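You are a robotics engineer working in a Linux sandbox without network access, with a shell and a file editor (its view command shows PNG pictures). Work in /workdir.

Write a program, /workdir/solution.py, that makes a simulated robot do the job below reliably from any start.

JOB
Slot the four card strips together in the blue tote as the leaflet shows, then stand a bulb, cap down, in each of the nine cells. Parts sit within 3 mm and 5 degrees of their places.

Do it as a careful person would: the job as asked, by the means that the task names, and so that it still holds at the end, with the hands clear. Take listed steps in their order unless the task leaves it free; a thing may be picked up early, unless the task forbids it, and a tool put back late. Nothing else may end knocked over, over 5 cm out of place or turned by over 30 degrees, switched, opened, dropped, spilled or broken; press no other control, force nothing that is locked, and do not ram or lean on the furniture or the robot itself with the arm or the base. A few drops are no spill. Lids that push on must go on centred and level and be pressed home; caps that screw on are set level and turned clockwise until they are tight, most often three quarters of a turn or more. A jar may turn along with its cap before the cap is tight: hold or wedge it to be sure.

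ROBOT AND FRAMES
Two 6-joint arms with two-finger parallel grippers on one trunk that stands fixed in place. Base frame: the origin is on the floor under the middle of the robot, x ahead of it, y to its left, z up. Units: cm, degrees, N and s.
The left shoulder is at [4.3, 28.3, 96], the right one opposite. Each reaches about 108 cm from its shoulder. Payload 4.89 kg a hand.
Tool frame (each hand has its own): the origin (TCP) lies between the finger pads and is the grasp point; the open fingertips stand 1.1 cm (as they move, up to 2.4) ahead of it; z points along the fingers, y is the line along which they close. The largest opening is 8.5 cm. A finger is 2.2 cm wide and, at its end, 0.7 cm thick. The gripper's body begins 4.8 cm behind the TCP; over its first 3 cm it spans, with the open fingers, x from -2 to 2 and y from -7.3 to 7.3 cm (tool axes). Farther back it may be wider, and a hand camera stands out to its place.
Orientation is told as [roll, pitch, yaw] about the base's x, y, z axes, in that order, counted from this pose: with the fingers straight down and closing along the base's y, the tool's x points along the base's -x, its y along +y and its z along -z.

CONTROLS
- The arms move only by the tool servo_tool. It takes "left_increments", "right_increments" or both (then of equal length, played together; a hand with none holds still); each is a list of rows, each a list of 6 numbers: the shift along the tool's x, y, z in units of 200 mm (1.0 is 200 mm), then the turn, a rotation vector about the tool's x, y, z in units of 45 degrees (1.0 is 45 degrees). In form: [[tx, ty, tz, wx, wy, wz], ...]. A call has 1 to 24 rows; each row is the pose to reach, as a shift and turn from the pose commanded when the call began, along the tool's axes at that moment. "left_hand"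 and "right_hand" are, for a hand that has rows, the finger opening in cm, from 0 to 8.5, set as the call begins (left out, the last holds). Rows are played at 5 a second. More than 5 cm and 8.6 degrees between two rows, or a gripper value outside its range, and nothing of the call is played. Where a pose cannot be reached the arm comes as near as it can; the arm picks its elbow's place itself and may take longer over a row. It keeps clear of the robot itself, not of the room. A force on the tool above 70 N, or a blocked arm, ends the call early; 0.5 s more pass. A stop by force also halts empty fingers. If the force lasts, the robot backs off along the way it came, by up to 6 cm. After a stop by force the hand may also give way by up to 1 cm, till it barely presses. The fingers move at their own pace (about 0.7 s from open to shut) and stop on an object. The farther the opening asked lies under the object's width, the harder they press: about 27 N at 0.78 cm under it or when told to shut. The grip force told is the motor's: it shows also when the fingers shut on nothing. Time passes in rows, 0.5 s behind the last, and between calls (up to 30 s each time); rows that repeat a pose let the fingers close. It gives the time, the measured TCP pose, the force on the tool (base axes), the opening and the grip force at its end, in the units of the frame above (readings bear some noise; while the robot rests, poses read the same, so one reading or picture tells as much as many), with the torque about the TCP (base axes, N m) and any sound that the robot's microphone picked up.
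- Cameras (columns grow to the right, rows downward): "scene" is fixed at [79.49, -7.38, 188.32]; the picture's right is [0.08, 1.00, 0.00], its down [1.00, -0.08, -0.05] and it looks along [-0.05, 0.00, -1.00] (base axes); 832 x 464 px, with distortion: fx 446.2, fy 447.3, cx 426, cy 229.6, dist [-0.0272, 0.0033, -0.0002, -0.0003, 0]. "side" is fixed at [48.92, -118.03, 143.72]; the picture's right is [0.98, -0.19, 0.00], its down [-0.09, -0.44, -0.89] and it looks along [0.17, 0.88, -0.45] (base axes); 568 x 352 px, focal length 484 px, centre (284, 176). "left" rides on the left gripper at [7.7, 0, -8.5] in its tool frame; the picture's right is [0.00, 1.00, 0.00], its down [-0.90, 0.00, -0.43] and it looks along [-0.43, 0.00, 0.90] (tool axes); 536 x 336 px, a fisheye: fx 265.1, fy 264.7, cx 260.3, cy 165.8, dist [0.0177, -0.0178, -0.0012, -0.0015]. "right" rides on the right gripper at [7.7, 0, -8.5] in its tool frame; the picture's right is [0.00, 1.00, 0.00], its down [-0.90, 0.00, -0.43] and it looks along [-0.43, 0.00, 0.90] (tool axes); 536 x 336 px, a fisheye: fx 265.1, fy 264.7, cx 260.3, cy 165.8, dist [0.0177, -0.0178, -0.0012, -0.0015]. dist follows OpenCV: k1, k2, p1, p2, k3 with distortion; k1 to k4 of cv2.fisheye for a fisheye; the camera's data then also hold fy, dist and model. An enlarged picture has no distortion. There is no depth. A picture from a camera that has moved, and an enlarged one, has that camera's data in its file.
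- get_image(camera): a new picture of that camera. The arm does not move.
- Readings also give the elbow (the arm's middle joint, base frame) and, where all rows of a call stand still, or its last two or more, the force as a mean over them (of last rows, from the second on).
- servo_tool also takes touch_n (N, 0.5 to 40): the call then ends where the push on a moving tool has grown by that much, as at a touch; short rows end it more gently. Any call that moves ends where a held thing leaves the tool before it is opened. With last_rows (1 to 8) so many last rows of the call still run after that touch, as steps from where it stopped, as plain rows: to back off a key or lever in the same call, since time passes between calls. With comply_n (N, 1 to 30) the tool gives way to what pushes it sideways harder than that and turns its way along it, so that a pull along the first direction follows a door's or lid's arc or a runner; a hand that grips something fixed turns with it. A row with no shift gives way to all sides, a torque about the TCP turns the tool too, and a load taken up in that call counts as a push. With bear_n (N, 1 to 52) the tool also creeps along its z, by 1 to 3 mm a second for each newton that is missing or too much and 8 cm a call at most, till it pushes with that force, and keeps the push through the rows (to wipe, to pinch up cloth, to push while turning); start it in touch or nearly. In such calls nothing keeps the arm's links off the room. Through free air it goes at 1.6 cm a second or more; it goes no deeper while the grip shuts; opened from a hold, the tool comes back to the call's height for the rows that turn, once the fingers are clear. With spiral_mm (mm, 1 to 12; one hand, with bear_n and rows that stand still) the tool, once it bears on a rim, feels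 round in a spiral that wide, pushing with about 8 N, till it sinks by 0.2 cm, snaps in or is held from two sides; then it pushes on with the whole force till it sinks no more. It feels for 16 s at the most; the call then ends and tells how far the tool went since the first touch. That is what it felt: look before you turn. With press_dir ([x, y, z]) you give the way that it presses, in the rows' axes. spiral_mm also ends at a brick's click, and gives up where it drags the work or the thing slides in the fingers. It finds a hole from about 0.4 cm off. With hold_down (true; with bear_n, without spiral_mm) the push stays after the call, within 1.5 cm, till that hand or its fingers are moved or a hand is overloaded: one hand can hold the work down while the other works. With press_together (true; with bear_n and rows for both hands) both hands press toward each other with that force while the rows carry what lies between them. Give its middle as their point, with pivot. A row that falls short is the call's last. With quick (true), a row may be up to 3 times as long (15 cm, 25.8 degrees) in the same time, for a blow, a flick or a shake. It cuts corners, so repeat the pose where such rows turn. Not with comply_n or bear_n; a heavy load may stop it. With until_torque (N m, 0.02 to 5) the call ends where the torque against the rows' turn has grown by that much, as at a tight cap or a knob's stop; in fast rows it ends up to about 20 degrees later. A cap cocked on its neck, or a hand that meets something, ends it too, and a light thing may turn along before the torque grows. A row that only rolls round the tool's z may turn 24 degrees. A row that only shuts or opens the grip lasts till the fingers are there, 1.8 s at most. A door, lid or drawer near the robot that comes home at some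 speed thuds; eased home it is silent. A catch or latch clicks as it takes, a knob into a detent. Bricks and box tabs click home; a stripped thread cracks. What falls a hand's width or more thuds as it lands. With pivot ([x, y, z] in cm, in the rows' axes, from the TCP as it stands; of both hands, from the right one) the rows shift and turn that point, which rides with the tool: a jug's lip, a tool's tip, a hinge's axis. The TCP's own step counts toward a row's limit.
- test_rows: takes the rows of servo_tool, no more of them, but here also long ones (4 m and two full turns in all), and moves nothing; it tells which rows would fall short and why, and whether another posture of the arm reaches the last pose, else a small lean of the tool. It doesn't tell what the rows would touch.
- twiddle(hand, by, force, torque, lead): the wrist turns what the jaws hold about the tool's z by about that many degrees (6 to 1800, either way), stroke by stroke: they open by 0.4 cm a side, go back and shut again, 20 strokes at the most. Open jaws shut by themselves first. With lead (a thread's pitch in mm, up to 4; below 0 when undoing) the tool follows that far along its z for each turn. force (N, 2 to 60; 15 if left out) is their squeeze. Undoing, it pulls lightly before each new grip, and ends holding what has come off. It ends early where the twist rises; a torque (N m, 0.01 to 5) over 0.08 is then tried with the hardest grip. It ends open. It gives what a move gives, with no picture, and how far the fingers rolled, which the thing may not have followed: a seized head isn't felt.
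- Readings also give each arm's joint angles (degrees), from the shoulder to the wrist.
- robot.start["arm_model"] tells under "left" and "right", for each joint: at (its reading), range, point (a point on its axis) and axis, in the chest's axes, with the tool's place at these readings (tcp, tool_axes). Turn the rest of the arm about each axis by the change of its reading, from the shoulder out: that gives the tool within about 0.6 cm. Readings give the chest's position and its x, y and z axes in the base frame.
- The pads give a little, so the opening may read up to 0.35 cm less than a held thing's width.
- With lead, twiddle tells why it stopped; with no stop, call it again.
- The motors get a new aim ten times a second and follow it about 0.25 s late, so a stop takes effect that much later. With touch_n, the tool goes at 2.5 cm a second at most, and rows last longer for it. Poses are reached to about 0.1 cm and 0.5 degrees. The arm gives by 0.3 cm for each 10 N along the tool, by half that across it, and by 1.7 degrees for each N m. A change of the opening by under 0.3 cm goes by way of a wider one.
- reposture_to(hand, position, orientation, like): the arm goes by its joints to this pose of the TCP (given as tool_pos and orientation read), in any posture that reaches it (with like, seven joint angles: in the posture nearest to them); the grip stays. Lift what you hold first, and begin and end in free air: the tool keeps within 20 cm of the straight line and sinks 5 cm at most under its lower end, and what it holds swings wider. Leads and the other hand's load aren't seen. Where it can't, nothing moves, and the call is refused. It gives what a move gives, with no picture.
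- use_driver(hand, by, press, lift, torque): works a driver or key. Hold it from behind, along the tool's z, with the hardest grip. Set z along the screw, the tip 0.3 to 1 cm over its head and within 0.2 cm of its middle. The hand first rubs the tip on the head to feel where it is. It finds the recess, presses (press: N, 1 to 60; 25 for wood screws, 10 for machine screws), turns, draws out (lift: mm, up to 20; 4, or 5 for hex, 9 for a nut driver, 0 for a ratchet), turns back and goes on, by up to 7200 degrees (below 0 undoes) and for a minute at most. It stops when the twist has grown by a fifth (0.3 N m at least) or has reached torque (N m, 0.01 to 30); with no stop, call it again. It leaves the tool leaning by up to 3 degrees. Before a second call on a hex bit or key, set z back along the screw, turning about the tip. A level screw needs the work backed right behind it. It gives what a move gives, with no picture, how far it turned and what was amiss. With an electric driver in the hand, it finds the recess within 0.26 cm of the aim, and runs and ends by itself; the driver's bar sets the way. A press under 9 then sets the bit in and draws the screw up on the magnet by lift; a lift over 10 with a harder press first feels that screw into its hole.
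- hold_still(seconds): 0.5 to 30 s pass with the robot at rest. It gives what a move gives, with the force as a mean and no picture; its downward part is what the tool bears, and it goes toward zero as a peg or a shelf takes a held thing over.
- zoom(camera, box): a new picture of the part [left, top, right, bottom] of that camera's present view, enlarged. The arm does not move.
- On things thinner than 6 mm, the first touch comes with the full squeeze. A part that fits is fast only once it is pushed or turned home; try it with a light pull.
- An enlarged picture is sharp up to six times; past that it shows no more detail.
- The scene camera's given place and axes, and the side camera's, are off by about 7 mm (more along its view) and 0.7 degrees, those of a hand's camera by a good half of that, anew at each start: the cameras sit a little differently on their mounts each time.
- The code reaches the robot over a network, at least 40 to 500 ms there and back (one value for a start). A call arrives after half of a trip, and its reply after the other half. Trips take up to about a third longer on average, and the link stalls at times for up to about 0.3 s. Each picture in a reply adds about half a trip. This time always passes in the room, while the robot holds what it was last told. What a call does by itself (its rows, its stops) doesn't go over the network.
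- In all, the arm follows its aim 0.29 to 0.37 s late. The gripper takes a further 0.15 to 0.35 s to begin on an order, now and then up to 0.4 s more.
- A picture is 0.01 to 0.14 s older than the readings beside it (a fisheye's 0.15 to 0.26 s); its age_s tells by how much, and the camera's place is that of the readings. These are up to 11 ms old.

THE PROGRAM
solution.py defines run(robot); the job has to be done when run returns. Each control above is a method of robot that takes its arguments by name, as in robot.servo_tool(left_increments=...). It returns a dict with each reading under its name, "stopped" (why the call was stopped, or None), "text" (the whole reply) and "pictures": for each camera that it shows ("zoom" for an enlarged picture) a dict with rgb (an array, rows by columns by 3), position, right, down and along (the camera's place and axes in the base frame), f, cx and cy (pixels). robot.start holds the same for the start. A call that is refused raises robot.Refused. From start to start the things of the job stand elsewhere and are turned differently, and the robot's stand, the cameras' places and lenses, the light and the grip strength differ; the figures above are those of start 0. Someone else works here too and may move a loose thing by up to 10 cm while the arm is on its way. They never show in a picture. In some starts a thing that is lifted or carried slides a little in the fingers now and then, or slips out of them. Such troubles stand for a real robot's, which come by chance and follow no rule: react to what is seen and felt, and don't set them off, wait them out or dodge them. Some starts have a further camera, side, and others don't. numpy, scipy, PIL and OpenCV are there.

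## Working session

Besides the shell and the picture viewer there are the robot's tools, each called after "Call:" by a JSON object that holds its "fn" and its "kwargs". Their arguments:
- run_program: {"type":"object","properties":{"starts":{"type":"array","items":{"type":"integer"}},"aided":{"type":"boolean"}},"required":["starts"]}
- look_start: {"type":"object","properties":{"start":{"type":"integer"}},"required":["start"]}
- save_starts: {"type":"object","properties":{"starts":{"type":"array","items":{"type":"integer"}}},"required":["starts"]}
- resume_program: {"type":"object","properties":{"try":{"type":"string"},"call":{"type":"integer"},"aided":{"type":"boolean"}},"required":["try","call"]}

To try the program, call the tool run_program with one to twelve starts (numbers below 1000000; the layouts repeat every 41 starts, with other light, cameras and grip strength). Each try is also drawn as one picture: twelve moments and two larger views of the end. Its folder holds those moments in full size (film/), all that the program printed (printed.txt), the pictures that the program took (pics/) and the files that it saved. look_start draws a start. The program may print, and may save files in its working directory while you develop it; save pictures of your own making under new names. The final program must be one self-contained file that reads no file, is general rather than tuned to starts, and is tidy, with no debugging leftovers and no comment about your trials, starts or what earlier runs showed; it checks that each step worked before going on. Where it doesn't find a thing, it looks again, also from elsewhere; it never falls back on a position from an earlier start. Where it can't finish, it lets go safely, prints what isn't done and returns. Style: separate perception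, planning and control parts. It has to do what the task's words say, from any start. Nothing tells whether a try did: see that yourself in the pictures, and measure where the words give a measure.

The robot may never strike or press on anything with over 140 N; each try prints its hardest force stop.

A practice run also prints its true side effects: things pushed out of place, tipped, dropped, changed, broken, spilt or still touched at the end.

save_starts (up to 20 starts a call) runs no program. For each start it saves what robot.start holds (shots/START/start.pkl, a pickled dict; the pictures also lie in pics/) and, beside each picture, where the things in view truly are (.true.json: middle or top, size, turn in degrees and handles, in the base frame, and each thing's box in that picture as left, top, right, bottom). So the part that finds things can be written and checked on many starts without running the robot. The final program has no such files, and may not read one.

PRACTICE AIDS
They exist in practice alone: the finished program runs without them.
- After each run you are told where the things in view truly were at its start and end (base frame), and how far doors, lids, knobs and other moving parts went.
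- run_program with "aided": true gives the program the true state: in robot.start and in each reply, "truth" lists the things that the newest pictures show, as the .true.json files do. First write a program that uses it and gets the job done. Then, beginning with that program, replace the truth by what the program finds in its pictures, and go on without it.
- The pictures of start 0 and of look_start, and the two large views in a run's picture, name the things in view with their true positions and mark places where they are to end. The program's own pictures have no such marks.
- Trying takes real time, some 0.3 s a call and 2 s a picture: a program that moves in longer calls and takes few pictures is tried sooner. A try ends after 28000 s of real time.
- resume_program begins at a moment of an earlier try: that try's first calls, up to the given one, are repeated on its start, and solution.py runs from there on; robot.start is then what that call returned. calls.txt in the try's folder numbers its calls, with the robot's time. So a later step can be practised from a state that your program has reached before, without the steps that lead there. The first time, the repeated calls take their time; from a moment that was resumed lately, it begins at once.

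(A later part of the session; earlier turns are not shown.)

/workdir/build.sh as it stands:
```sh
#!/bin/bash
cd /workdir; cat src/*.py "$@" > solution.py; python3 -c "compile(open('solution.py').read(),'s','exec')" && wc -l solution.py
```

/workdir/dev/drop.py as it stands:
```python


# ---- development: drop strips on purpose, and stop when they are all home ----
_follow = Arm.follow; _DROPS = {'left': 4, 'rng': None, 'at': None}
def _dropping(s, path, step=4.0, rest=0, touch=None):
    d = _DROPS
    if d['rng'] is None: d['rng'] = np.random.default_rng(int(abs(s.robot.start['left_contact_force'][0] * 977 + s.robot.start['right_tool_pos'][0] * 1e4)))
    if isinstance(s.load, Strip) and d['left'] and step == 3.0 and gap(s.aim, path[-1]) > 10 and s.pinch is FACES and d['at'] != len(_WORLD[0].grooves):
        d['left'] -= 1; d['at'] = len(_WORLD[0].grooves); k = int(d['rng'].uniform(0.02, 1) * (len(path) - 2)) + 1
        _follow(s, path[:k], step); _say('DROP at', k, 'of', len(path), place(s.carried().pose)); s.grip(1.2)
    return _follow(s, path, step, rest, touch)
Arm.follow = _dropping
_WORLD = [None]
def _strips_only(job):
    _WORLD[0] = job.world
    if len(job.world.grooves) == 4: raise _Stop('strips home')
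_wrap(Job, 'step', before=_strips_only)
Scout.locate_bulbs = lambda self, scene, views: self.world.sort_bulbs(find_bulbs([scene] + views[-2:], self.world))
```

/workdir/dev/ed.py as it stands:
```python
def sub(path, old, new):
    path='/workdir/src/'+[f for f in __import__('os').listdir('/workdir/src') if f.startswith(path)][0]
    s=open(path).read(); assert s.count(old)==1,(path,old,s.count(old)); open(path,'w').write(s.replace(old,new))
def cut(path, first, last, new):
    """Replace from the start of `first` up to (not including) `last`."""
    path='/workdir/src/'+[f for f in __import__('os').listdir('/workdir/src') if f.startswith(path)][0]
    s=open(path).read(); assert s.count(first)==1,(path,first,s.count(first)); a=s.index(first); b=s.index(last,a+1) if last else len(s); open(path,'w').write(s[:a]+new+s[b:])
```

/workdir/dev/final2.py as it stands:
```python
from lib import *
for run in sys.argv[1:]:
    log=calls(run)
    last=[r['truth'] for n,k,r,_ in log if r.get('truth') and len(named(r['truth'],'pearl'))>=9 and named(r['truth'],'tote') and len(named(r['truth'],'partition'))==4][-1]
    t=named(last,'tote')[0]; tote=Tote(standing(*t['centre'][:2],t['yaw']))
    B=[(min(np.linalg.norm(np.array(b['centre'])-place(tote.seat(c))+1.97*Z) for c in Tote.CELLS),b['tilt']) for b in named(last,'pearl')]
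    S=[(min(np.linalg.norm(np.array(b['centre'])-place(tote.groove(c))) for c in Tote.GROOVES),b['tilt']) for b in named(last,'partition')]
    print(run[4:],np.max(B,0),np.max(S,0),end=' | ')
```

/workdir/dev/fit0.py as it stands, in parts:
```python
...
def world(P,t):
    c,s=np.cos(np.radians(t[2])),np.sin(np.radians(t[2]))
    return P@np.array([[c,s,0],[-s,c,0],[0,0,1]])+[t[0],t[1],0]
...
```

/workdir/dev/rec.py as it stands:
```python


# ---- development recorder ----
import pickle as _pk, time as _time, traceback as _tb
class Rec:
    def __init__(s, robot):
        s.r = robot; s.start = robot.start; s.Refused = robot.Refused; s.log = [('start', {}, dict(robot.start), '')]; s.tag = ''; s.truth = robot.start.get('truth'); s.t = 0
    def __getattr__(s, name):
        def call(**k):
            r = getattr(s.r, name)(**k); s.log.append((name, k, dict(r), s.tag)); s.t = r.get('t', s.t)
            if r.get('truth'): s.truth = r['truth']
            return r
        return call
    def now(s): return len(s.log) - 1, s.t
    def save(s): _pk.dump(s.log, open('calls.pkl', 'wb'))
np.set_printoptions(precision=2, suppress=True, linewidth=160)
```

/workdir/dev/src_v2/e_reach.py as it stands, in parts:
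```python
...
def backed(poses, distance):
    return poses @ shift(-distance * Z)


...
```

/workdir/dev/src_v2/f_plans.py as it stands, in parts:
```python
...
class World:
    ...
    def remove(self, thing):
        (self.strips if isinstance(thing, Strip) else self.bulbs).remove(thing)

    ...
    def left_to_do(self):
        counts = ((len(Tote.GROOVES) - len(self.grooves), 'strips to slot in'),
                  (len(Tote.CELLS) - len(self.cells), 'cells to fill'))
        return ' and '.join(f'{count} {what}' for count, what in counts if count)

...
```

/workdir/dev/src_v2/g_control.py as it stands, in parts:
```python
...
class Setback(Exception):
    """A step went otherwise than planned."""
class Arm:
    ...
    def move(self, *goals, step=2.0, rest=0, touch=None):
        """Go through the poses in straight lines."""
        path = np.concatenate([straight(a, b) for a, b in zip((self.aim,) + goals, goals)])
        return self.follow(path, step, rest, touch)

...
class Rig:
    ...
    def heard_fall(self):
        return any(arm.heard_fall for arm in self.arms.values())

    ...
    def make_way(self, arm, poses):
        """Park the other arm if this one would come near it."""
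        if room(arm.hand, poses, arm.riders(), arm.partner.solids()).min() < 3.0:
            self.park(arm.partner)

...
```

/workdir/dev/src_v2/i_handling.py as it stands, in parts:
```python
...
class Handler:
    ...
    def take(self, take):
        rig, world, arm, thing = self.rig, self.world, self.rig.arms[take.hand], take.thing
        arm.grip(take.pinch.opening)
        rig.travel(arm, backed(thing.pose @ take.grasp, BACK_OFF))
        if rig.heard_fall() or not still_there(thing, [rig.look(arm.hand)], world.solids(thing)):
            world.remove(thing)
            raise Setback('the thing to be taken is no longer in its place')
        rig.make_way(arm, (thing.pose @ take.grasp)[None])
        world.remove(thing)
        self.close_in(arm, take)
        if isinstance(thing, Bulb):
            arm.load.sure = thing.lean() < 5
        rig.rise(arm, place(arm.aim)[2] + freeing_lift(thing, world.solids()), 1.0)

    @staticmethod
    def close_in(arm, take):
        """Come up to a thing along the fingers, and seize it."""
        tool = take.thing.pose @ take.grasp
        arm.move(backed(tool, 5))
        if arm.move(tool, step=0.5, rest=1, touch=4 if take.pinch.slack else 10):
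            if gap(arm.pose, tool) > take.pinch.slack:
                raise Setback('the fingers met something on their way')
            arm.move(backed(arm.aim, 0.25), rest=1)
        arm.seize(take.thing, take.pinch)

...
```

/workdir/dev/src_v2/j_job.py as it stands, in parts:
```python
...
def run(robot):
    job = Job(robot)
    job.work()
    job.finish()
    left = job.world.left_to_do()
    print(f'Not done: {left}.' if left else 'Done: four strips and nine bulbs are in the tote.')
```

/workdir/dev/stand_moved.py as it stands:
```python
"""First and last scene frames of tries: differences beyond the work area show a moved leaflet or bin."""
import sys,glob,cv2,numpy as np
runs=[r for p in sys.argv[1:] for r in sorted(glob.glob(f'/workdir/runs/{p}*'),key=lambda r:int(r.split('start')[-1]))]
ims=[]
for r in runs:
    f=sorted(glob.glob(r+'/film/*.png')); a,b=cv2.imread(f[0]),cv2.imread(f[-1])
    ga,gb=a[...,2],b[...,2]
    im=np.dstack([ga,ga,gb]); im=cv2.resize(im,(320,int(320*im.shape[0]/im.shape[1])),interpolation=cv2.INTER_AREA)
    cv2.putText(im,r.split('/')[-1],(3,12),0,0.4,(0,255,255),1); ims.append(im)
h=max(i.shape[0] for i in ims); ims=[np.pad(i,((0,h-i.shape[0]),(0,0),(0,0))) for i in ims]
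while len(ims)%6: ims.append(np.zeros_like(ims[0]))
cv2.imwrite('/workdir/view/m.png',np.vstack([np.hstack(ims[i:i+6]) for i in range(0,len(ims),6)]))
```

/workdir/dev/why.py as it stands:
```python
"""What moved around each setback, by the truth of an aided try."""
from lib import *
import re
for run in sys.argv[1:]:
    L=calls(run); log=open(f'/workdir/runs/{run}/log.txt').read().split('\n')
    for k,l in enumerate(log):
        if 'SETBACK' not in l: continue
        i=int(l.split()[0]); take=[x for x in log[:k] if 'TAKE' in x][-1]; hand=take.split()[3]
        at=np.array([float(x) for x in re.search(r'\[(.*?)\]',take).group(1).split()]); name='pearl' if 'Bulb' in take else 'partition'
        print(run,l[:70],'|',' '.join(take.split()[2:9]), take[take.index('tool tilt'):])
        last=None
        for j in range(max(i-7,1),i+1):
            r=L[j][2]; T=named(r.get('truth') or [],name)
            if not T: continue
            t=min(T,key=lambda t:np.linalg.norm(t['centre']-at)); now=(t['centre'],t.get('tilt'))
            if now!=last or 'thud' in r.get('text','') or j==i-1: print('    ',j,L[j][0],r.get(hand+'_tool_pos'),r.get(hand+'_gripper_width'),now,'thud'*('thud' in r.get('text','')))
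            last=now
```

Call:
{"fn": "run_program", "kwargs": {"starts": [130,131,132,133,134,135,136,137,138,139,140,141], "aided": true}}

```text
start 130: the program ran to its end; ended at 802 s after 330 calls; force stops 0; side effects: none; picture: runs/025_start130/film.png
truly, at the start (base frame, cm): divider tote middle [78.6, 10.7, 76.8], turned -163.0 degrees; white partition strip middle [77.8, 46.1, 78.1], turned 2.0 degrees; brown partition strip middle [78.0, 41.1, 78.1], turned 2.0 degrees; white partition strip middle [78.2, 36.1, 78.1], turned 2.0 degrees; brown partition strip middle [78.4, 31.1, 78.1], turned 2.0 degrees; pearl bulb middle [93.3, -20.7, 78.4], turned 55.0 degrees; pearl bulb middle [102.0, -25.8, 78.4], turned -24.0 degrees; pearl bulb middle [86.4, -4.4, 76.0], turned 9.0 degrees; pearl bulb middle [77.5, -12.5, 79.0], turned 21.0 degrees; pearl bulb middle [79.8, -37.8, 78.4], turned 86.0 degrees; pearl bulb middle [77.5, -28.5, 79.0], turned 95.0 degrees; pearl bulb middle [60.7, -10.3, 78.4], turned -34.0 degrees; pearl bulb middle [62.6, -18.1, 78.4], turned -170.0 degrees; pearl bulb middle [60.9, -27.7, 78.4], turned 7.0 degrees; bulb carrier middle [77.5, -20.5, 75.4], turned -90.0 degrees
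truly, at the end (base frame, cm): divider tote middle [78.8, 10.7, 76.8], turned -163.0 degrees; white partition strip middle [79.8, 7.2, 77.7], turned 17.0 degrees; brown partition strip middle [82.6, 11.9, 77.7], turned -73.0 degrees; white partition strip middle [77.6, 14.2, 77.7], turned 17.0 degrees; brown partition strip middle [75.0, 9.5, 77.7], turned -73.0 degrees; pearl bulb middle [84.2, 20.0, 78.8], turned 125.0 degrees; pearl bulb middle [88.6, 5.9, 78.8], turned 72.0 degrees; pearl bulb middle [73.4, 1.3, 78.8], turned 69.0 degrees; pearl bulb middle [86.4, 13.1, 78.8], turned 121.0 degrees; pearl bulb middle [76.5, 17.7, 78.8], turned -124.0 degrees; pearl bulb middle [78.7, 10.6, 78.8], turned 111.0 degrees; pearl bulb middle [81.1, 3.6, 78.8], turned -29.0 degrees; pearl bulb middle [68.9, 15.3, 78.8], turned -100.0 degrees; pearl bulb middle [71.1, 8.3, 78.8], turned -27.0 degrees
Done: four strips and nine bulbs are in the tote.
calls 330 t 802

start 131: the program ran to its end; ended at 881 s after 328 calls; force stops 0; side effects: none; picture: runs/025_start131/film.png
truly, at the start (base frame, cm): divider tote middle [67.5, 0.6, 76.8], turned 96.0 degrees; white partition strip middle [67.2, 38.4, 78.1], turned -10.0 degrees; brown partition strip middle [66.3, 33.5, 78.1], turned -10.0 degrees; white partition strip middle [65.5, 28.6, 78.1], turned -10.0 degrees; brown partition strip middle [64.6, 23.7, 78.1], turned -10.0 degrees; pearl bulb middle [58.8, -28.6, 78.4], turned -103.0 degrees; pearl bulb middle [92.4, -28.6, 78.4], turned -116.0 degrees; pearl bulb middle [85.8, -49.0, 78.4], turned 164.0 degrees; pearl bulb middle [67.6, -26.9, 79.0], turned -21.0 degrees; pearl bulb middle [58.2, -51.0, 78.4], turned 21.0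 degrees; pearl bulb middle [75.5, -35.0, 79.0], turned -173.0 degrees; pearl bulb middle [67.8, -48.3, 78.4], turned 169.0 degrees; pearl bulb middle [91.3, -37.3, 78.4], turned 99.0 degrees; pearl bulb middle [67.9, -37.5, 79.0], turned 52.0 degrees; bulb carrier middle [72.5, -30.5, 75.4], turned -90.0 degrees; strip holder middle [65.9, 31.1, 75.3], turned -100.0 degrees
truly, at the end (base frame, cm): divider tote middle [67.6, 0.6, 76.8], turned 96.0 degrees; white partition strip middle [71.3, 1.0, 77.7], turned -84.0 degrees; brown partition strip middle [68.0, -3.4, 77.7], turned 6.0 degrees; white partition strip middle [64.0, 0.2, 77.7], turned -84.0 degrees; brown partition strip middle [67.2, 4.6, 77.7], turned 6.0 degrees; pearl bulb middle [60.2, -0.2, 78.8], turned 106.0 degrees; pearl bulb middle [74.0, 9.3, 78.8], turned -83.0 degrees; pearl bulb middle [66.8, 8.5, 78.8], turned -160.0 degrees; pearl bulb middle [67.7, 0.5, 78.8], turned 3.0 degrees; pearl bulb middle [61.2, -8.2, 78.8], turned -11.0 degrees; pearl bulb middle [75.9, -6.6, 78.8], turned -139.0 degrees; pearl bulb middle [59.4, 7.7, 78.8], turned -142.0 degrees; pearl bulb middle [75.0, 1.3, 78.8], turned 52.0 degrees; pearl bulb middle [68.5, -7.4, 78.8], turned 87.0 degrees
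Setback: the fingers did not get hold.
Done: four strips and nine bulbs are in the tote.
calls 328 t 880

start 132: the program ran to its end; ended at 927 s after 354 calls; force stops 0; side effects: none; picture: runs/025_start132/film.png
truly, at the start (base frame, cm): divider tote middle [66.7, 2.5, 76.8], turned -1.0 degrees; white partition strip middle [72.4, 39.6, 78.1], turned -5.0 degrees; brown partition strip middle [72.0, 34.6, 78.1], turned -5.0 degrees; white partition strip middle [71.6, 29.6, 78.1], turned -5.0 degrees; brown partition strip middle [71.2, 24.7, 78.1], turned -5.0 degrees; pearl bulb middle [75.5, -22.5, 79.0], turned -90.0 degrees; pearl bulb middle [50.9, -23.2, 78.4], turned 13.0 degrees; pearl bulb middle [83.8, -42.3, 78.4], turned -85.0 degrees; pearl bulb middle [65.0, -20.3, 79.0], turned -178.0 degrees; pearl bulb middle [70.7, -31.0, 79.0], turned -63.0 degrees; pearl bulb middle [72.8, -45.5, 78.4], turned -99.0 degrees; pearl bulb middle [58.3, -13.4, 78.4], turned -90.0 degrees; pearl bulb middle [76.8, -14.7, 78.4], turned 24.0 degrees; pearl bulb middle [50.0, -42.5, 78.4], turned 107.0 degrees; strip holder middle [71.8, 32.1, 75.3], turned -95.0 degrees; bulb carrier middle [67.5, -30.5, 75.4], turned -90.0 degrees
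truly, at the end (base frame, cm): divider tote middle [66.8, 2.5, 76.8], turned -1.0 degrees; white partition strip middle [66.7, -1.2, 77.7], turned -1.0 degrees; brown partition strip middle [70.9, 2.4, 77.7], turned -91.0 degrees; white partition strip middle [66.9, 6.2, 77.7], turned -1.0 degrees; brown partition strip middle [62.9, 2.6, 77.7], turned -91.0 degrees; pearl bulb middle [74.8, 2.3, 78.8], turned -59.0 degrees; pearl bulb middle [66.6, -4.9, 78.8], turned 19.0 degrees; pearl bulb middle [75.0, 9.7, 78.8], turned 41.0 degrees; pearl bulb middle [66.9, 2.5, 78.8], turned -127.0 degrees; pearl bulb middle [74.6, -5.1, 78.8], turned -17.0 degrees; pearl bulb middle [67.0, 9.8, 78.8], turned -147.0 degrees; pearl bulb middle [59.0, 9.9, 78.8], turned -17.0 degrees; pearl bulb middle [58.7, -4.8, 78.8], turned -17.0 degrees; pearl bulb middle [58.8, 2.6, 78.8], turned 54.0 degrees
Setback: the thing to be taken is no longer in its place.
Done: four strips and nine bulbs are in the tote.
calls 354 t 926

start 133: the program ran to its end; ended at 848 s after 369 calls; force stops 0; side effects: none; picture: runs/025_start133/film.png
truly, at the start (base frame, cm): divider tote middle [81.9, 6.8, 76.8], turned -20.0 degrees; white partition strip middle [77.6, 42.2, 78.1], turned -11.0 degrees; brown partition strip middle [76.6, 37.3, 78.1], turned -11.0 degrees; white partition strip middle [75.7, 32.4, 78.1], turned -11.0 degrees; brown partition strip middle [74.8, 27.4, 78.1], turned -11.0 degrees; pearl bulb middle [82.7, -45.5, 78.4], turned -95.0 degrees; pearl bulb middle [98.8, -20.0, 76.0], turned -89.0 degrees; pearl bulb middle [65.0, -28.4, 78.4], turned 11.0 degrees; pearl bulb middle [74.6, -13.5, 76.3], turned 56.0 degrees; pearl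 bulb middle [87.0, -28.3, 79.0], turned 58.0 degrees; pearl bulb middle [93.1, -43.6, 78.4], turned -15.0 degrees; pearl bulb middle [69.6, -43.5, 78.4], turned -153.0 degrees; pearl bulb middle [78.8, -25.5, 79.0], turned -72.0 degrees; pearl bulb middle [111.6, -21.8, 78.4], turned -49.0 degrees; strip holder middle [76.2, 34.8, 75.3], turned -101.0 degrees; bulb carrier middle [82.5, -25.5, 75.4], turned -90.0 degrees
truly, at the end (base frame, cm): divider tote middle [82.2, 6.6, 76.8], turned -20.0 degrees; white partition strip middle [81.0, 3.0, 77.7], turned -20.0 degrees; brown partition strip middle [85.9, 5.3, 77.7], turned -110.0 degrees; white partition strip middle [83.5, 10.0, 77.7], turned -20.0 degrees; brown partition strip middle [78.4, 7.9, 77.7], turned -110.0 degrees; pearl bulb middle [77.1, 16.3, 78.8], turned 99.0 degrees; pearl bulb middle [72.0, 2.4, 78.8], turned -177.0 degrees; pearl bulb middle [74.7, 9.4, 78.8], turned 99.0 degrees; pearl bulb middle [92.1, 10.9, 78.8], turned -24.0 degrees; pearl bulb middle [89.7, 4.0, 78.8], turned -160.0 degrees; pearl bulb middle [84.7, 13.7, 78.8], turned 104.0 degrees; pearl bulb middle [87.2, -3.0, 78.8], turned -25.0 degrees; pearl bulb middle [82.2, 6.6, 78.8], turned 50.0 degrees; pearl bulb middle [79.7, -0.4, 78.8], turned 59.0 degrees
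Done: four strips and nine bulbs are in the tote.
calls 369 t 848

start 134: the program ran to its end; ended at 811 s after 341 calls; force stops 0; side effects: none; picture: runs/025_start134/film.png
truly, at the start (base frame, cm): divider tote middle [77.4, 2.8, 76.8], turned -95.0 degrees; white partition strip middle [71.6, 36.5, 78.1], turned 3.0 degrees; brown partition strip middle [71.9, 31.5, 78.1], turned 3.0 degrees; white partition strip middle [72.2, 26.5, 78.1], turned 3.0 degrees; brown partition strip middle [72.4, 21.6, 78.1], turned 3.0 degrees; pearl bulb middle [88.1, -15.5, 76.0], turned -4.0 degrees; pearl bulb middle [60.3, -20.5, 78.4], turned -86.0 degrees; pearl bulb middle [87.7, -33.1, 79.0], turned -39.0 degrees; pearl bulb middle [77.5, -22.5, 79.0], turned 21.0 degrees; pearl bulb middle [59.4, -29.9, 78.4], turned -170.0 degrees; pearl bulb middle [60.8, -45.2, 78.4], turned -109.0 degrees; pearl bulb middle [84.1, -46.1, 78.4], turned -25.0 degrees; pearl bulb middle [70.5, -45.3, 78.4], turned -155.0 degrees; pearl bulb middle [103.3, -32.0, 78.4], turned -8.0 degrees; strip holder middle [72.0, 29.0, 75.3], turned -87.0 degrees; bulb carrier middle [77.5, -30.5, 75.4], turned -90.0 degrees
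truly, at the end (base frame, cm): divider tote middle [77.5, 2.5, 76.8], turned -95.0 degrees; white partition strip middle [81.2, 2.2, 77.7], turned -95.0 degrees; brown partition strip middle [77.2, -1.5, 77.7], turned -5.0 degrees; white partition strip middle [73.8, 2.9, 77.7], turned -95.0 degrees; brown partition strip middle [77.9, 6.5, 77.7], turned -5.0 degrees; pearl bulb middle [69.4, -4.8, 78.8], turned -32.0 degrees; pearl bulb middle [70.8, 11.1, 78.8], turned -134.0 degrees; pearl bulb middle [84.8, 2.0, 78.8], turned 8.0 degrees; pearl bulb middle [84.1, -6.1, 78.8], turned -12.0 degrees; pearl bulb middle [70.1, 3.2, 78.8], turned 167.0 degrees; pearl bulb middle [76.9, -5.4, 78.8], turned 28.0 degrees; pearl bulb middle [78.1, 10.5, 78.8], turned 101.0 degrees; pearl bulb middle [77.4, 2.5, 78.8], turned -152.0 degrees; pearl bulb middle [85.5, 9.9, 78.8], turned 30.0 degrees
Done: four strips and nine bulbs are in the tote.
calls 341 t 811

start 135: the program ran to its end; ended at 735 s after 330 calls; force stops 0; side effects: none; picture: runs/025_start135/film.png
truly, at the start (base frame, cm): divider tote middle [80.7, 0.2, 76.8], turned -74.0 degrees; white partition strip middle [79.0, 38.3, 78.1], turned -23.0 degrees; brown partition strip middle [77.0, 33.7, 78.1], turned -23.0 degrees; white partition strip middle [75.1, 29.1, 78.1], turned -23.0 degrees; brown partition strip middle [73.2, 24.4, 78.1], turned -23.0 degrees; pearl bulb middle [101.5, -40.0, 78.4], turned -165.0 degrees; pearl bulb middle [85.5, -30.5, 79.0], turned -53.0 degrees; pearl bulb middle [68.8, -47.1, 78.4], turned -64.0 degrees; pearl bulb middle [61.6, -6.5, 78.4], turned 104.0 degrees; pearl bulb middle [60.7, -38.5, 78.4], turned 16.0 degrees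; pearl bulb middle [84.2, -45.3, 78.4], turned -156.0 degrees; pearl bulb middle [60.7, -19.0, 78.4], turned 6.0 degrees; pearl bulb middle [76.6, -25.6, 79.0], turned -56.0 degrees; pearl bulb middle [69.5, -38.5, 79.0], turned -154.0 degrees; bulb carrier middle [77.5, -30.5, 75.4], turned -90.0 degrees; strip holder middle [76.1, 31.4, 75.3], turned -113.0 degrees
truly, at the end (base frame, cm): divider tote middle [80.6, 0.3, 76.8], turned -74.0 degrees; white partition strip middle [84.1, 1.5, 77.7], turned -74.0 degrees; brown partition strip middle [81.7, -3.5, 77.7], turned 16.0 degrees; white partition strip middle [77.0, -0.6, 77.7], turned -74.0 degrees; brown partition strip middle [79.4, 4.2, 77.7], turned 16.0 degrees; pearl bulb middle [85.5, 10.0, 78.8], turned -132.0 degrees; pearl bulb middle [87.6, 2.4, 78.8], turned 126.0 degrees; pearl bulb middle [71.2, 5.9, 78.8], turned 94.0 degrees; pearl bulb middle [80.6, 0.3, 78.8], turned 77.0 degrees; pearl bulb middle [75.8, -9.3, 78.8], turned 170.0 degrees; pearl bulb middle [89.9, -5.2, 78.8], turned -16.0 degrees; pearl bulb middle [73.4, -1.8, 78.8], turned -111.0 degrees; pearl bulb middle [78.4, 8.0, 78.8], turned -2.0 degrees; pearl bulb middle [82.8, -7.4, 78.8], turned -46.0 degrees
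Done: four strips and nine bulbs are in the tote.
calls 330 t 735

start 136: the program ran to its end; ended at 806 s after 306 calls; force stops 0; side effects: none; picture: runs/025_start136/film.png
truly, at the start (base frame, cm): divider tote middle [69.2, 8.4, 76.8], turned -1.0 degrees; white partition strip middle [65.6, 39.5, 78.1], turned 9.0 degrees; brown partition strip middle [66.5, 34.6, 78.1], turned 9.0 degrees; white partition strip middle [67.3, 29.7, 78.1], turned 9.0 degrees; brown partition strip middle [68.1, 24.7, 78.1], turned 9.0 degrees; pearl bulb middle [94.8, -28.2, 78.4], turned -71.0 degrees; pearl bulb middle [55.7, -22.0, 78.4], turned -90.0 degrees; pearl bulb middle [78.8, -9.1, 78.4], turned -22.0 degrees; pearl bulb middle [87.6, 9.1, 78.4], turned -142.0 degrees; pearl bulb middle [72.2, -29.6, 79.0], turned 170.0 degrees; pearl bulb middle [68.4, -44.9, 78.4], turned -142.0 degrees; pearl bulb middle [56.8, -10.9, 78.4], turned 140.0 degrees; pearl bulb middle [63.3, -30.3, 79.0], turned -72.0 degrees; pearl bulb middle [56.1, -31.3, 78.4], turned 101.0 degrees; strip holder middle [66.9, 32.1, 75.3], turned -81.0 degrees; bulb carrier middle [72.5, -25.5, 75.4], turned -90.0 degrees
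truly, at the end (base frame, cm): divider tote middle [69.3, 8.4, 76.8], turned -1.0 degrees; white partition strip middle [69.2, 4.7, 77.7], turned -1.0 degrees; brown partition strip middle [73.3, 8.3, 77.7], turned -91.0 degrees; white partition strip middle [69.3, 12.0, 77.7], turned -1.0 degrees; brown partition strip middle [65.3, 8.3, 77.7], turned -91.0 degrees; pearl bulb middle [77.2, 8.3, 78.8], turned -4.0 degrees; pearl bulb middle [61.3, 8.4, 78.8], turned 121.0 degrees; pearl bulb middle [69.5, 15.7, 78.8], turned -149.0 degrees; pearl bulb middle [77.4, 15.7, 78.8], turned -146.0 degrees; pearl bulb middle [77.1, 0.9, 78.8], turned 117.0 degrees; pearl bulb middle [69.4, 8.4, 78.8], turned -15.0 degrees; pearl bulb middle [61.4, 16.0, 78.8], turned -163.0 degrees; pearl bulb middle [69.1, 1.1, 78.8], turned 155.0 degrees; pearl bulb middle [61.1, 1.2, 78.8], turned 53.0 degrees
Done: four strips and nine bulbs are in the tote.
calls 306 t 805

start 137: the program ran to its end; ended at 808 s after 347 calls; force stops 0; side effects: none; picture: runs/025_start137/film.png
truly, at the start (base frame, cm): divider tote middle [65.1, 7.8, 76.8], turned -1.0 degrees; white partition strip middle [62.4, 48.3, 78.1], turned -15.0 degrees; brown partition strip middle [61.1, 43.4, 78.1], turned -15.0 degrees; white partition strip middle [59.8, 38.6, 78.1], turned -15.0 degrees; brown partition strip middle [58.4, 33.8, 78.1], turned -15.0 degrees; pearl bulb middle [84.6, -10.5, 78.4], turned -3.0 degrees; pearl bulb middle [75.3, -39.6, 78.4], turned 59.0 degrees; pearl bulb middle [86.0, -31.7, 78.4], turned 87.0 degrees; pearl bulb middle [71.3, -17.4, 79.0], turned -109.0 degrees; pearl bulb middle [50.8, -19.3, 78.4], turned -75.0 degrees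; pearl bulb middle [83.9, -20.5, 76.0], turned 90.0 degrees; pearl bulb middle [51.9, -33.1, 78.4], turned 93.0 degrees; pearl bulb middle [50.4, -11.1, 78.4], turned -41.0 degrees; pearl bulb middle [71.1, -29.2, 79.0], turned 111.0 degrees; bulb carrier middle [67.5, -20.5, 75.4], turned -90.0 degrees; strip holder middle [60.4, 41.0, 75.3], turned -105.0 degrees
truly, at the end (base frame, cm): divider tote middle [65.2, 7.8, 76.8], turned -2.0 degrees; white partition strip middle [65.1, 4.1, 77.7], turned -2.0 degrees; brown partition strip middle [69.1, 7.7, 77.7], turned -92.0 degrees; white partition strip middle [65.3, 11.5, 77.7], turned -2.0 degrees; brown partition strip middle [61.2, 8.0, 77.7], turned -92.0 degrees; pearl bulb middle [73.3, 15.0, 78.8], turned 32.0 degrees; pearl bulb middle [73.0, 0.2, 78.8], turned 5.0 degrees; pearl bulb middle [73.2, 7.6, 78.8], turned -147.0 degrees; pearl bulb middle [65.3, 15.2, 78.8], turned -38.0 degrees; pearl bulb middle [57.5, 15.4, 78.8], turned -19.0 degrees; pearl bulb middle [57.0, 0.5, 78.8], turned 159.0 degrees; pearl bulb middle [57.2, 7.9, 78.8], turned -72.0 degrees; pearl bulb middle [65.0, 0.3, 78.8], turned 174.0 degrees; pearl bulb middle [65.1, 7.8, 78.8], turned 111.0 degrees; strip holder middle [60.4, 40.9, 75.3], turned -105.0 degrees
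Setback: the fingers did not get hold.
Done: four strips and nine bulbs are in the tote.
calls 347 t 808

start 138: the program ran to its end; ended at 818 s after 346 calls; force stops 0; side effects: none; picture: runs/025_start138/film.png
truly, at the start (base frame, cm): divider tote middle [67.2, 1.2, 76.8], turned -90.0 degrees; white partition strip middle [65.6, 36.1, 78.1], turned 9.0 degrees; brown partition strip middle [66.3, 31.1, 78.1], turned 9.0 degrees; white partition strip middle [67.1, 26.2, 78.1], turned 9.0 degrees; brown partition strip middle [67.9, 21.2, 78.1], turned 9.0 degrees; pearl bulb middle [90.8, -19.1, 78.4], turned 33.0 degrees; pearl bulb middle [84.0, -30.3, 76.0], turned -102.0 degrees; pearl bulb middle [90.9, -47.3, 78.4], turned 14.0 degrees; pearl bulb middle [68.4, -49.8, 78.4], turned -20.0 degrees; pearl bulb middle [88.6, -27.2, 78.4], turned 17.0 degrees; pearl bulb middle [71.0, -17.5, 78.4], turned -56.0 degrees; pearl bulb middle [70.0, -28.4, 79.0], turned -91.0 degrees; pearl bulb middle [51.5, -46.6, 78.4], turned 138.0 degrees; pearl bulb middle [64.2, -38.8, 79.0], turned -119.0 degrees; bulb carrier middle [67.5, -30.5, 75.4], turned -90.0 degrees; strip holder middle [66.7, 28.7, 75.3], turned -81.0 degrees
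truly, at the end (base frame, cm): divider tote middle [67.3, 0.8, 76.8], turned -90.0 degrees; white partition strip middle [71.0, 0.8, 77.7], turned -90.0 degrees; brown partition strip middle [67.4, -3.1, 77.7], turned 0.0 degrees; white partition strip middle [63.7, 0.8, 77.7], turned -90.0 degrees; brown partition strip middle [67.3, 4.8, 77.7], turned 0.0 degrees; pearl bulb middle [74.7, 8.7, 78.8], turned -35.0 degrees; pearl bulb middle [59.9, -7.3, 78.8], turned -168.0 degrees; pearl bulb middle [74.7, 0.9, 78.8], turned -28.0 degrees; pearl bulb middle [59.8, 8.8, 78.8], turned 123.0 degrees; pearl bulb middle [67.3, 8.8, 78.8], turned -87.0 degrees; pearl bulb middle [74.7, -7.3, 78.8], turned 17.0 degrees; pearl bulb middle [67.3, 0.8, 78.8], turned -29.0 degrees; pearl bulb middle [59.9, 0.9, 78.8], turned 95.0 degrees; pearl bulb middle [67.4, -7.1, 78.8], turned -167.0 degrees
Setback: the thing to be taken is no longer in its place.
Done: four strips and nine bulbs are in the tote.
calls 346 t 818

start 139: the program ran to its end; ended at 666 s after 300 calls; force stops 0; side effects: none; picture: runs/025_start139/film.png
truly, at the start (base frame, cm): divider tote middle [74.2, 0.7, 76.8], turned -92.0 degrees; white partition strip middle [70.5, 37.8, 78.1], turned 18.0 degrees; brown partition strip middle [72.0, 33.1, 78.1], turned 18.0 degrees; white partition strip middle [73.6, 28.3, 78.1], turned 18.0 degrees; brown partition strip middle [75.1, 23.6, 78.1], turned 18.0 degrees; pearl bulb middle [82.9, -48.3, 78.4], turned 175.0 degrees; pearl bulb middle [80.8, -34.0, 79.0], turned 24.0 degrees; pearl bulb middle [100.1, -26.2, 78.4], turned -173.0 degrees; pearl bulb middle [54.8, -20.9, 78.4], turned -97.0 degrees; pearl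 bulb middle [70.2, -47.7, 78.4], turned -124.0 degrees; pearl bulb middle [55.8, -28.9, 78.4], turned -43.0 degrees; pearl bulb middle [78.6, -17.4, 78.4], turned 77.0 degrees; pearl bulb middle [55.6, -46.8, 78.4], turned -47.0 degrees; pearl bulb middle [55.8, -10.4, 78.4], turned -30.0 degrees; strip holder middle [72.8, 30.7, 75.3], turned -72.0 degrees; bulb carrier middle [72.5, -30.5, 75.4], turned -90.0 degrees
truly, at the end (base frame, cm): divider tote middle [74.3, 0.6, 76.8], turned -92.0 degrees; white partition strip middle [78.0, 0.5, 77.7], turned -92.0 degrees; brown partition strip middle [74.3, -3.4, 77.7], turned -2.0 degrees; white partition strip middle [70.6, 0.7, 77.7], turned -92.0 degrees; brown partition strip middle [74.4, 4.6, 77.7], turned -2.0 degrees; pearl bulb middle [81.8, 0.3, 78.8], turned 130.0 degrees; pearl bulb middle [81.5, -7.5, 78.8], turned 31.0 degrees; pearl bulb middle [82.0, 8.4, 78.8], turned -151.0 degrees; pearl bulb middle [74.1, -7.3, 78.8], turned -7.0 degrees; pearl bulb middle [74.3, 0.6, 78.8], turned -169.0 degrees; pearl bulb middle [67.0, 0.8, 78.8], turned -2.0 degrees; pearl bulb middle [74.5, 8.7, 78.8], turned -52.0 degrees; pearl bulb middle [66.8, -7.2, 78.8], turned -5.0 degrees; pearl bulb middle [67.3, 8.9, 78.8], turned -75.0 degrees
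Done: four strips and nine bulbs are in the tote.
calls 300 t 666

start 140: the program ran to its end; ended at 868 s after 365 calls; force stops 0; side effects: none; picture: runs/025_start140/film.png
truly, at the start (base frame, cm): divider tote middle [75.1, 13.5, 76.8], turned -172.0 degrees; white partition strip middle [78.5, 53.1, 78.1], turned 8.0 degrees; brown partition strip middle [79.2, 48.1, 78.1], turned 8.0 degrees; white partition strip middle [79.8, 43.2, 78.1], turned 8.0 degrees; brown partition strip middle [80.5, 38.2, 78.1], turned 8.0 degrees; pearl bulb middle [67.9, -5.1, 79.0], turned 66.0 degrees; pearl bulb middle [80.5, -15.5, 79.0], turned -53.0 degrees; pearl bulb middle [53.5, -14.3, 78.4], turned -146.0 degrees; pearl bulb middle [55.7, 10.0, 78.4], turned -117.0 degrees; pearl bulb middle [68.6, -34.9, 78.4], turned -59.0 degrees; pearl bulb middle [95.7, -28.0, 78.4], turned -10.0 degrees; pearl bulb middle [57.1, -4.2, 78.4], turned 165.0 degrees; pearl bulb middle [96.4, -13.5, 78.4], turned -80.0 degrees; pearl bulb middle [55.8, -33.7, 78.4], turned 121.0 degrees; bulb carrier middle [72.5, -15.5, 75.4], turned -90.0 degrees; strip holder middle [79.5, 45.6, 75.3], turned -82.0 degrees
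truly, at the end (base frame, cm): divider tote middle [75.2, 13.5, 76.8], turned -172.0 degrees; white partition strip middle [75.8, 9.8, 77.7], turned 8.0 degrees; brown partition strip middle [79.2, 14.1, 77.7], turned -82.0 degrees; white partition strip middle [74.7, 17.2, 77.7], turned 8.0 degrees; brown partition strip middle [71.3, 13.0, 77.7], turned -82.0 degrees; pearl bulb middle [84.2, 7.2, 78.8], turned 23.0 degrees; pearl bulb middle [74.2, 20.8, 78.8], turned 82.0 degrees; pearl bulb middle [76.2, 6.1, 78.8], turned -86.0 degrees; pearl bulb middle [75.3, 13.6, 78.8], turned -77.0 degrees; pearl bulb middle [66.3, 19.7, 78.8], turned -9.0 degrees; pearl bulb middle [83.2, 14.7, 78.8], turned 120.0 degrees; pearl bulb middle [68.3, 5.1, 78.8], turned 148.0 degrees; pearl bulb middle [82.2, 22.0, 78.8], turned 11.0 degrees; pearl bulb middle [67.3, 12.5, 78.8], turned -179.0 degrees
Setback: the fingers did not get hold.
Done: four strips and nine bulbs are in the tote.
calls 365 t 868

start 141: the program ran to its end; ended at 1005 s after 425 calls; force stops 0; side effects: none; picture: runs/025_start141/film.png
truly, at the start (base frame, cm): divider tote middle [75.8, -0.7, 76.8], turned -99.0 degrees; white partition strip middle [85.7, 37.4, 78.1], turned -5.0 degrees; brown partition strip middle [85.2, 32.4, 78.1], turned -5.0 degrees; white partition strip middle [84.8, 27.5, 78.1], turned -5.0 degrees; brown partition strip middle [84.4, 22.5, 78.1], turned -5.0 degrees; pearl bulb middle [88.0, -19.9, 76.0], turned -11.0 degrees; pearl bulb middle [56.2, -8.1, 78.4], turned 12.0 degrees; pearl bulb middle [67.7, -23.3, 79.0], turned 91.0 degrees; pearl bulb middle [57.6, -27.3, 78.4], turned 62.0 degrees; pearl bulb middle [76.4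, -33.1, 79.0], turned -177.0 degrees; pearl bulb middle [85.2, -50.7, 78.4], turned 15.0 degrees; pearl bulb middle [88.3, -30.3, 78.4], turned 100.0 degrees; pearl bulb middle [62.6, -49.5, 78.4], turned -32.0 degrees; pearl bulb middle [59.9, -39.3, 78.4], turned -82.0 degrees; bulb carrier middle [72.5, -30.5, 75.4], turned -90.0 degrees
truly, at the end (base frame, cm): divider tote middle [76.1, -0.8, 76.8], turned -98.0 degrees; white partition strip middle [79.8, -1.3, 77.7], turned -98.0 degrees; brown partition strip middle [75.5, -4.7, 77.7], turned -9.0 degrees; white partition strip middle [72.5, -0.2, 77.7], turned -98.0 degrees; brown partition strip middle [76.7, 3.2, 77.7], turned -8.0 degrees; pearl bulb middle [67.7, -7.6, 78.8], turned 38.0 degrees; pearl bulb middle [82.2, -9.7, 78.8], turned -23.0 degrees; pearl bulb middle [77.3, 7.0, 78.8], turned 165.0 degrees; pearl bulb middle [74.9, -8.7, 78.8], turned 20.0 degrees; pearl bulb middle [83.4, -2.0, 78.8], turned -48.0 degrees; pearl bulb middle [84.6, 6.1, 78.8], turned 54.0 degrees; pearl bulb middle [68.9, 0.3, 78.8], turned 64.0 degrees; pearl bulb middle [70.0, 8.3, 78.8], turned -3.0 degrees; pearl bulb middle [76.0, -0.8, 78.8], turned -53.0 degrees
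Setback: the thing to be taken is no longer in its place.
Done: four strips and nine bulbs are in the tote.
calls 425 t 1005
```

```bash
cd /workdir; python3 dev/stand_moved.py 025; python3 dev/final2.py $(ls runs | grep ^025) | tr '|' '\n' | tr '\n' ' ' | sed 's/ \+/ /g'; echo; python3 dev/why.py $(grep -l Setback runs/02[45]*/printed.txt | cut -d/ -f2) | cut -c1-150; ls runs/023_start114/film; python3 -c "
import cv2; print(cv2.imread('runs/023_start114/film.png').shape)"
```

```text
start130 [0.16 0. ] [0.12 0. ] start131 [0.14 0. ] [0.08 0. ] start132 [0.16 0. ] [0.11 1. ] start133 [0.17 0. ] [0.14 1. ] start134 [0.16 0. ] [0.08 1. ] start135 [0.17 0. ] [0.19 1. ] start136 [0.14 0. ] [0.17 0. ] start137 [0.19 0. ] [0.11 0. ] start138 [0.14 0. ] [0.14 0. ] start139 [0.19 0. ] [0.14 0. ] start140 [0.14 0. ] [0.09 0. ] start141 [0.19 0. ] [0.11 0. ] 
024_start122 226  603.6 SETBACK in seize the fingers did not get hold | TAKE right Bulb [ 55.4 -11.61 80.35] tool tilt 0 lean 0 open 6.5
     219 get_image None None ([55.3, -11.6, 78.4], 0) 
     223 servo_tool [55.39, -11.71, 86.56] 6.52 ([55.9, -4.6, 76.0], 78) thud
     224 servo_tool [55.36, -11.7, 81.5] 6.52 ([55.9, -4.3, 76.0], 78) 
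     225 servo_tool [55.36, -11.7, 81.51] 3.83 ([55.9, -4.3, 76.0], 78) 
024_start128 112  286.2 SETBACK in take the thing to be taken is no longer in its p | TAKE right Bulb [ 93.18 -33.3 80.35] tool tilt 0 lean 0 open 6.5
     105 servo_tool [74.55, -16.93, 89.18] 8.53 ([93.3, -33.3, 78.4], 0) 
     111 servo_tool [74.55, -16.93, 89.18] 6.57 ([93.3, -33.3, 78.4], 0) 
     112 servo_tool [93.02, -33.16, 89.17] 6.57 ([93.3, -33.3, 78.4], 0) thud
024_start129 241  590.7 SETBACK in take the thing to be taken is no longer in its p | TAKE right Bulb [ 65.53 -27.64 80.35] tool tilt 0 lean 0 open 6.
     234 servo_tool [71.74, 3.61, 85.02] 4.86 ([65.6, -27.5, 78.4], 0) 
     240 servo_tool [71.82, 3.83, 90.15] 6.59 ([65.6, -27.5, 78.4], 0) 
     241 servo_tool [65.21, -27.65, 89.63] 6.59 ([65.0, -24.0, 76.0], 78) thud
025_start131 157  418.9 SETBACK in seize the fingers did not get hold | TAKE right Bulb [ 85.73 -48.94 80.35] tool tilt 0 lean 0 open 6.5
     150 get_image None None ([85.8, -49.0, 78.4], 0) 
     154 servo_tool [85.86, -48.96, 86.57] 6.56 ([81.5, -53.0, 76.6], 90) thud
     155 servo_tool [85.76, -48.87, 81.51] 6.56 ([80.6, -53.3, 76.0], 79) 
     156 servo_tool [85.76, -48.87, 81.52] 3.91 ([80.6, -53.3, 76.0], 79) 
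025_start132 137  360.1 SETBACK in take the thing to be taken is no longer in its p | TAKE right Bulb [ 76.87 -14.6 80.35] tool tilt 0 lean 0 open 6.5
     130 servo_tool [74.91, 9.66, 84.97] 4.82 ([76.8, -14.7, 78.4], 0) 
     136 servo_tool [74.65, 9.91, 90.05] 6.56 ([76.8, -14.7, 78.4], 0) 
     137 servo_tool [76.98, -14.57, 89.67] 6.56 ([75.5, -22.5, 79.0], 0) thud
025_start137 218  486.4 SETBACK in seize the fingers did not get hold | TAKE right Bulb [ 50.3 -11.07 80.35] tool tilt 0 lean 0 open 6.5
     211 get_image None None ([50.4, -11.1, 78.4], 0) 
     215 servo_tool [50.47, -11.0, 86.37] 6.54 ([48.2, -5.3, 77.5], 123) 
     216 servo_tool [50.29, -11.06, 81.61] 6.54 ([50.8, -19.3, 78.4], 0) 
     217 servo_tool [50.3, -11.05, 81.62] 3.83 ([50.8, -19.3, 78.4], 0) 
025_start138 294  671.1 SETBACK in take the thing to be taken is no longer in its p | TAKE right Bulb [ 85.8 -30.32 76.5 tool tilt 17 lean 59 open 6.5
     287 servo_tool [59.68, 0.84, 90.1] 8.5 ([84.0, -30.3, 76.0], 79) 
     293 servo_tool [88.42, -30.5, 85.33] 6.51 ([101.9, -27.3, 76.0], 78) 
025_start140 224  509.9 SETBACK in seize the fingers did not get hold | TAKE right Bulb [57.17 -4.03 80.35] yaw tool tilt 0 lean 0 open 6.5
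     217 get_image None None ([57.1, -4.2, 78.4], 0) 
     221 servo_tool [57.32, -4.23, 86.56] 6.54 ([57.5, 1.1, 76.0], 78) thud
     223 servo_tool [57.15, -4.38, 81.64] 3.84 ([57.5, 1.1, 76.0], 78) 
025_start141 114  274.3 SETBACK in take the thing to be taken is no longer in its p | TAKE right Bulb [ 88.42 -30.41 80.35] tool tilt 10 lean 10 open 
     107 servo_tool [68.72, -16.7, 91.47] 8.52 ([88.3, -30.3, 78.4], 0) 
     113 servo_tool [68.73, -16.69, 91.48] 6.52 ([88.3, -30.3, 78.4], 0) 
     114 servo_tool [86.84, -30.45, 89.34] 6.52 ([92.5, -27.6, 76.0], 79) thud
00_0s.png
01_99s.png
02_161s.png
03_327s.png
04_636s.png
05_758s.png
06_847s.png
07_913s.png
08_1003s.png
09_1096s.png
10_1128s.png
11_1194s.png
(1000, 1280, 3)
```

View /workdir/view/m.png

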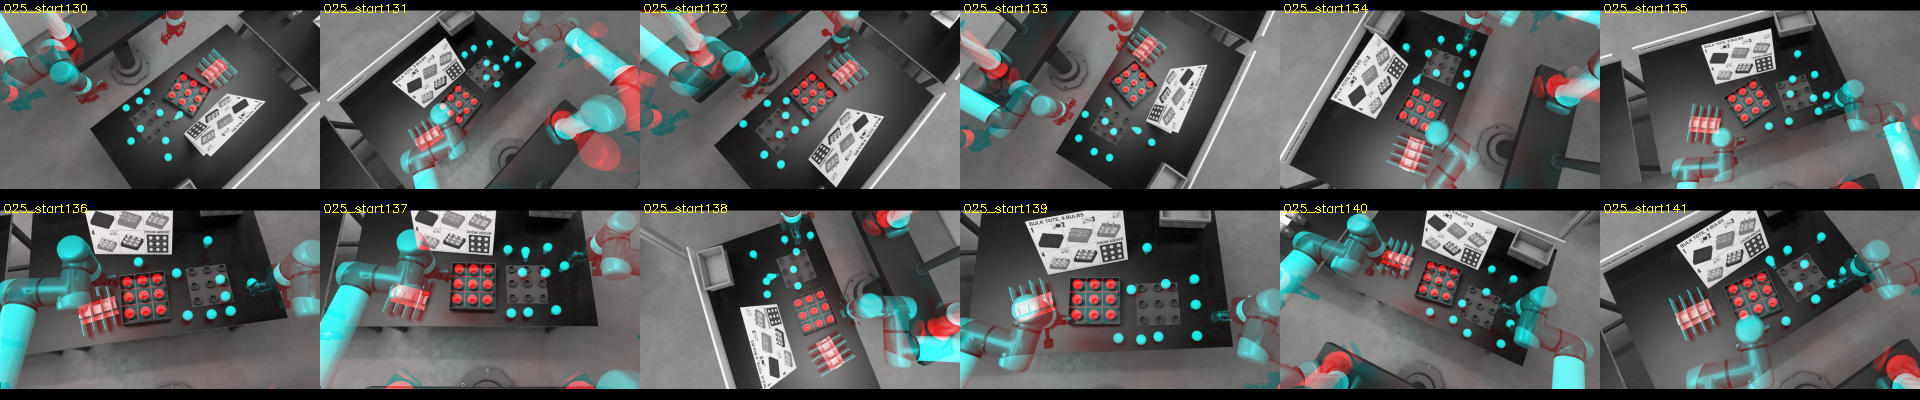

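View /workdir/runs/024_start118/film.png

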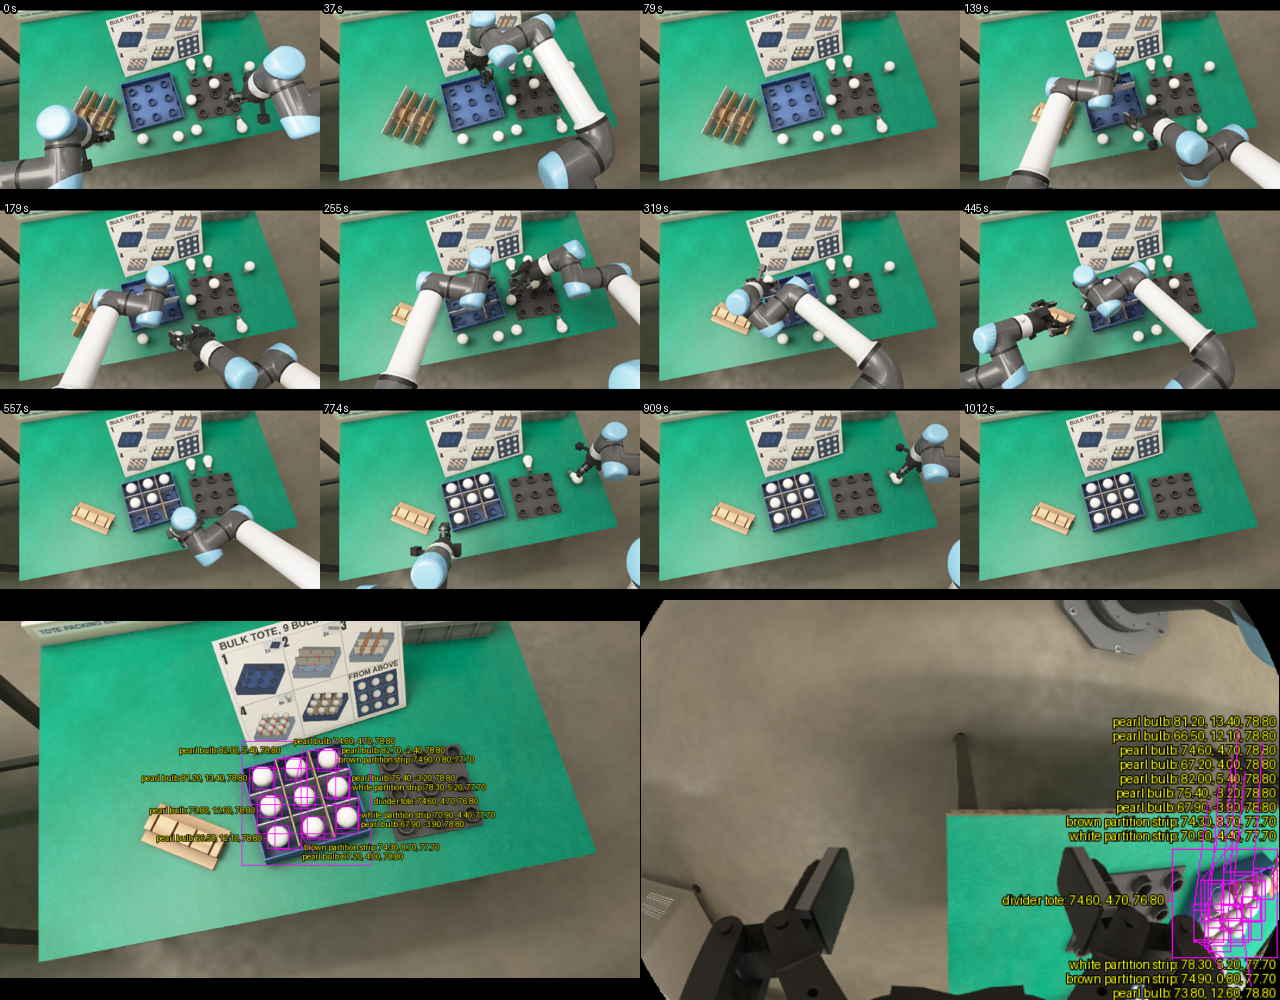

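```bash
cd /workdir/dev; python3 - <<'E'
from ed import *
sub('i_','''        rig.make_way(arm, (thing.pose @ take.grasp)[None])
        world.remove(thing)
        self.close_in(arm, take)
''','''        rig.make_way(arm, (thing.pose @ take.grasp)[None])
        world.remove(thing)
        arm.move(backed(thing.pose @ take.grasp, 5))
        if rig.heard_fall():
            raise Setback('something was heard to fall')
        self.close_in(arm, take)
''')
sub('i_','''        arm.move(backed(tool, 5))
        if arm.move(tool, step=0.5''','''        if arm.move(tool, step=0.5''')
sub('j_','''    left = job.world.left_to_do()
    print(f'Not done: {left}.' if left else 'Done: four strips and nine bulbs are in the tote.')''','''    left = job.world.left_to_do() or ('' if job.inspected else 'the last check of the tote')
    print(f'Not done: {left}.' if left else 'Done: four strips and nine bulbs are in the tote.')''')
E
cd ..; ./build.sh dev/rec.py dev/trace.py dev/drop.py
```

```text
2638 solution.py
```

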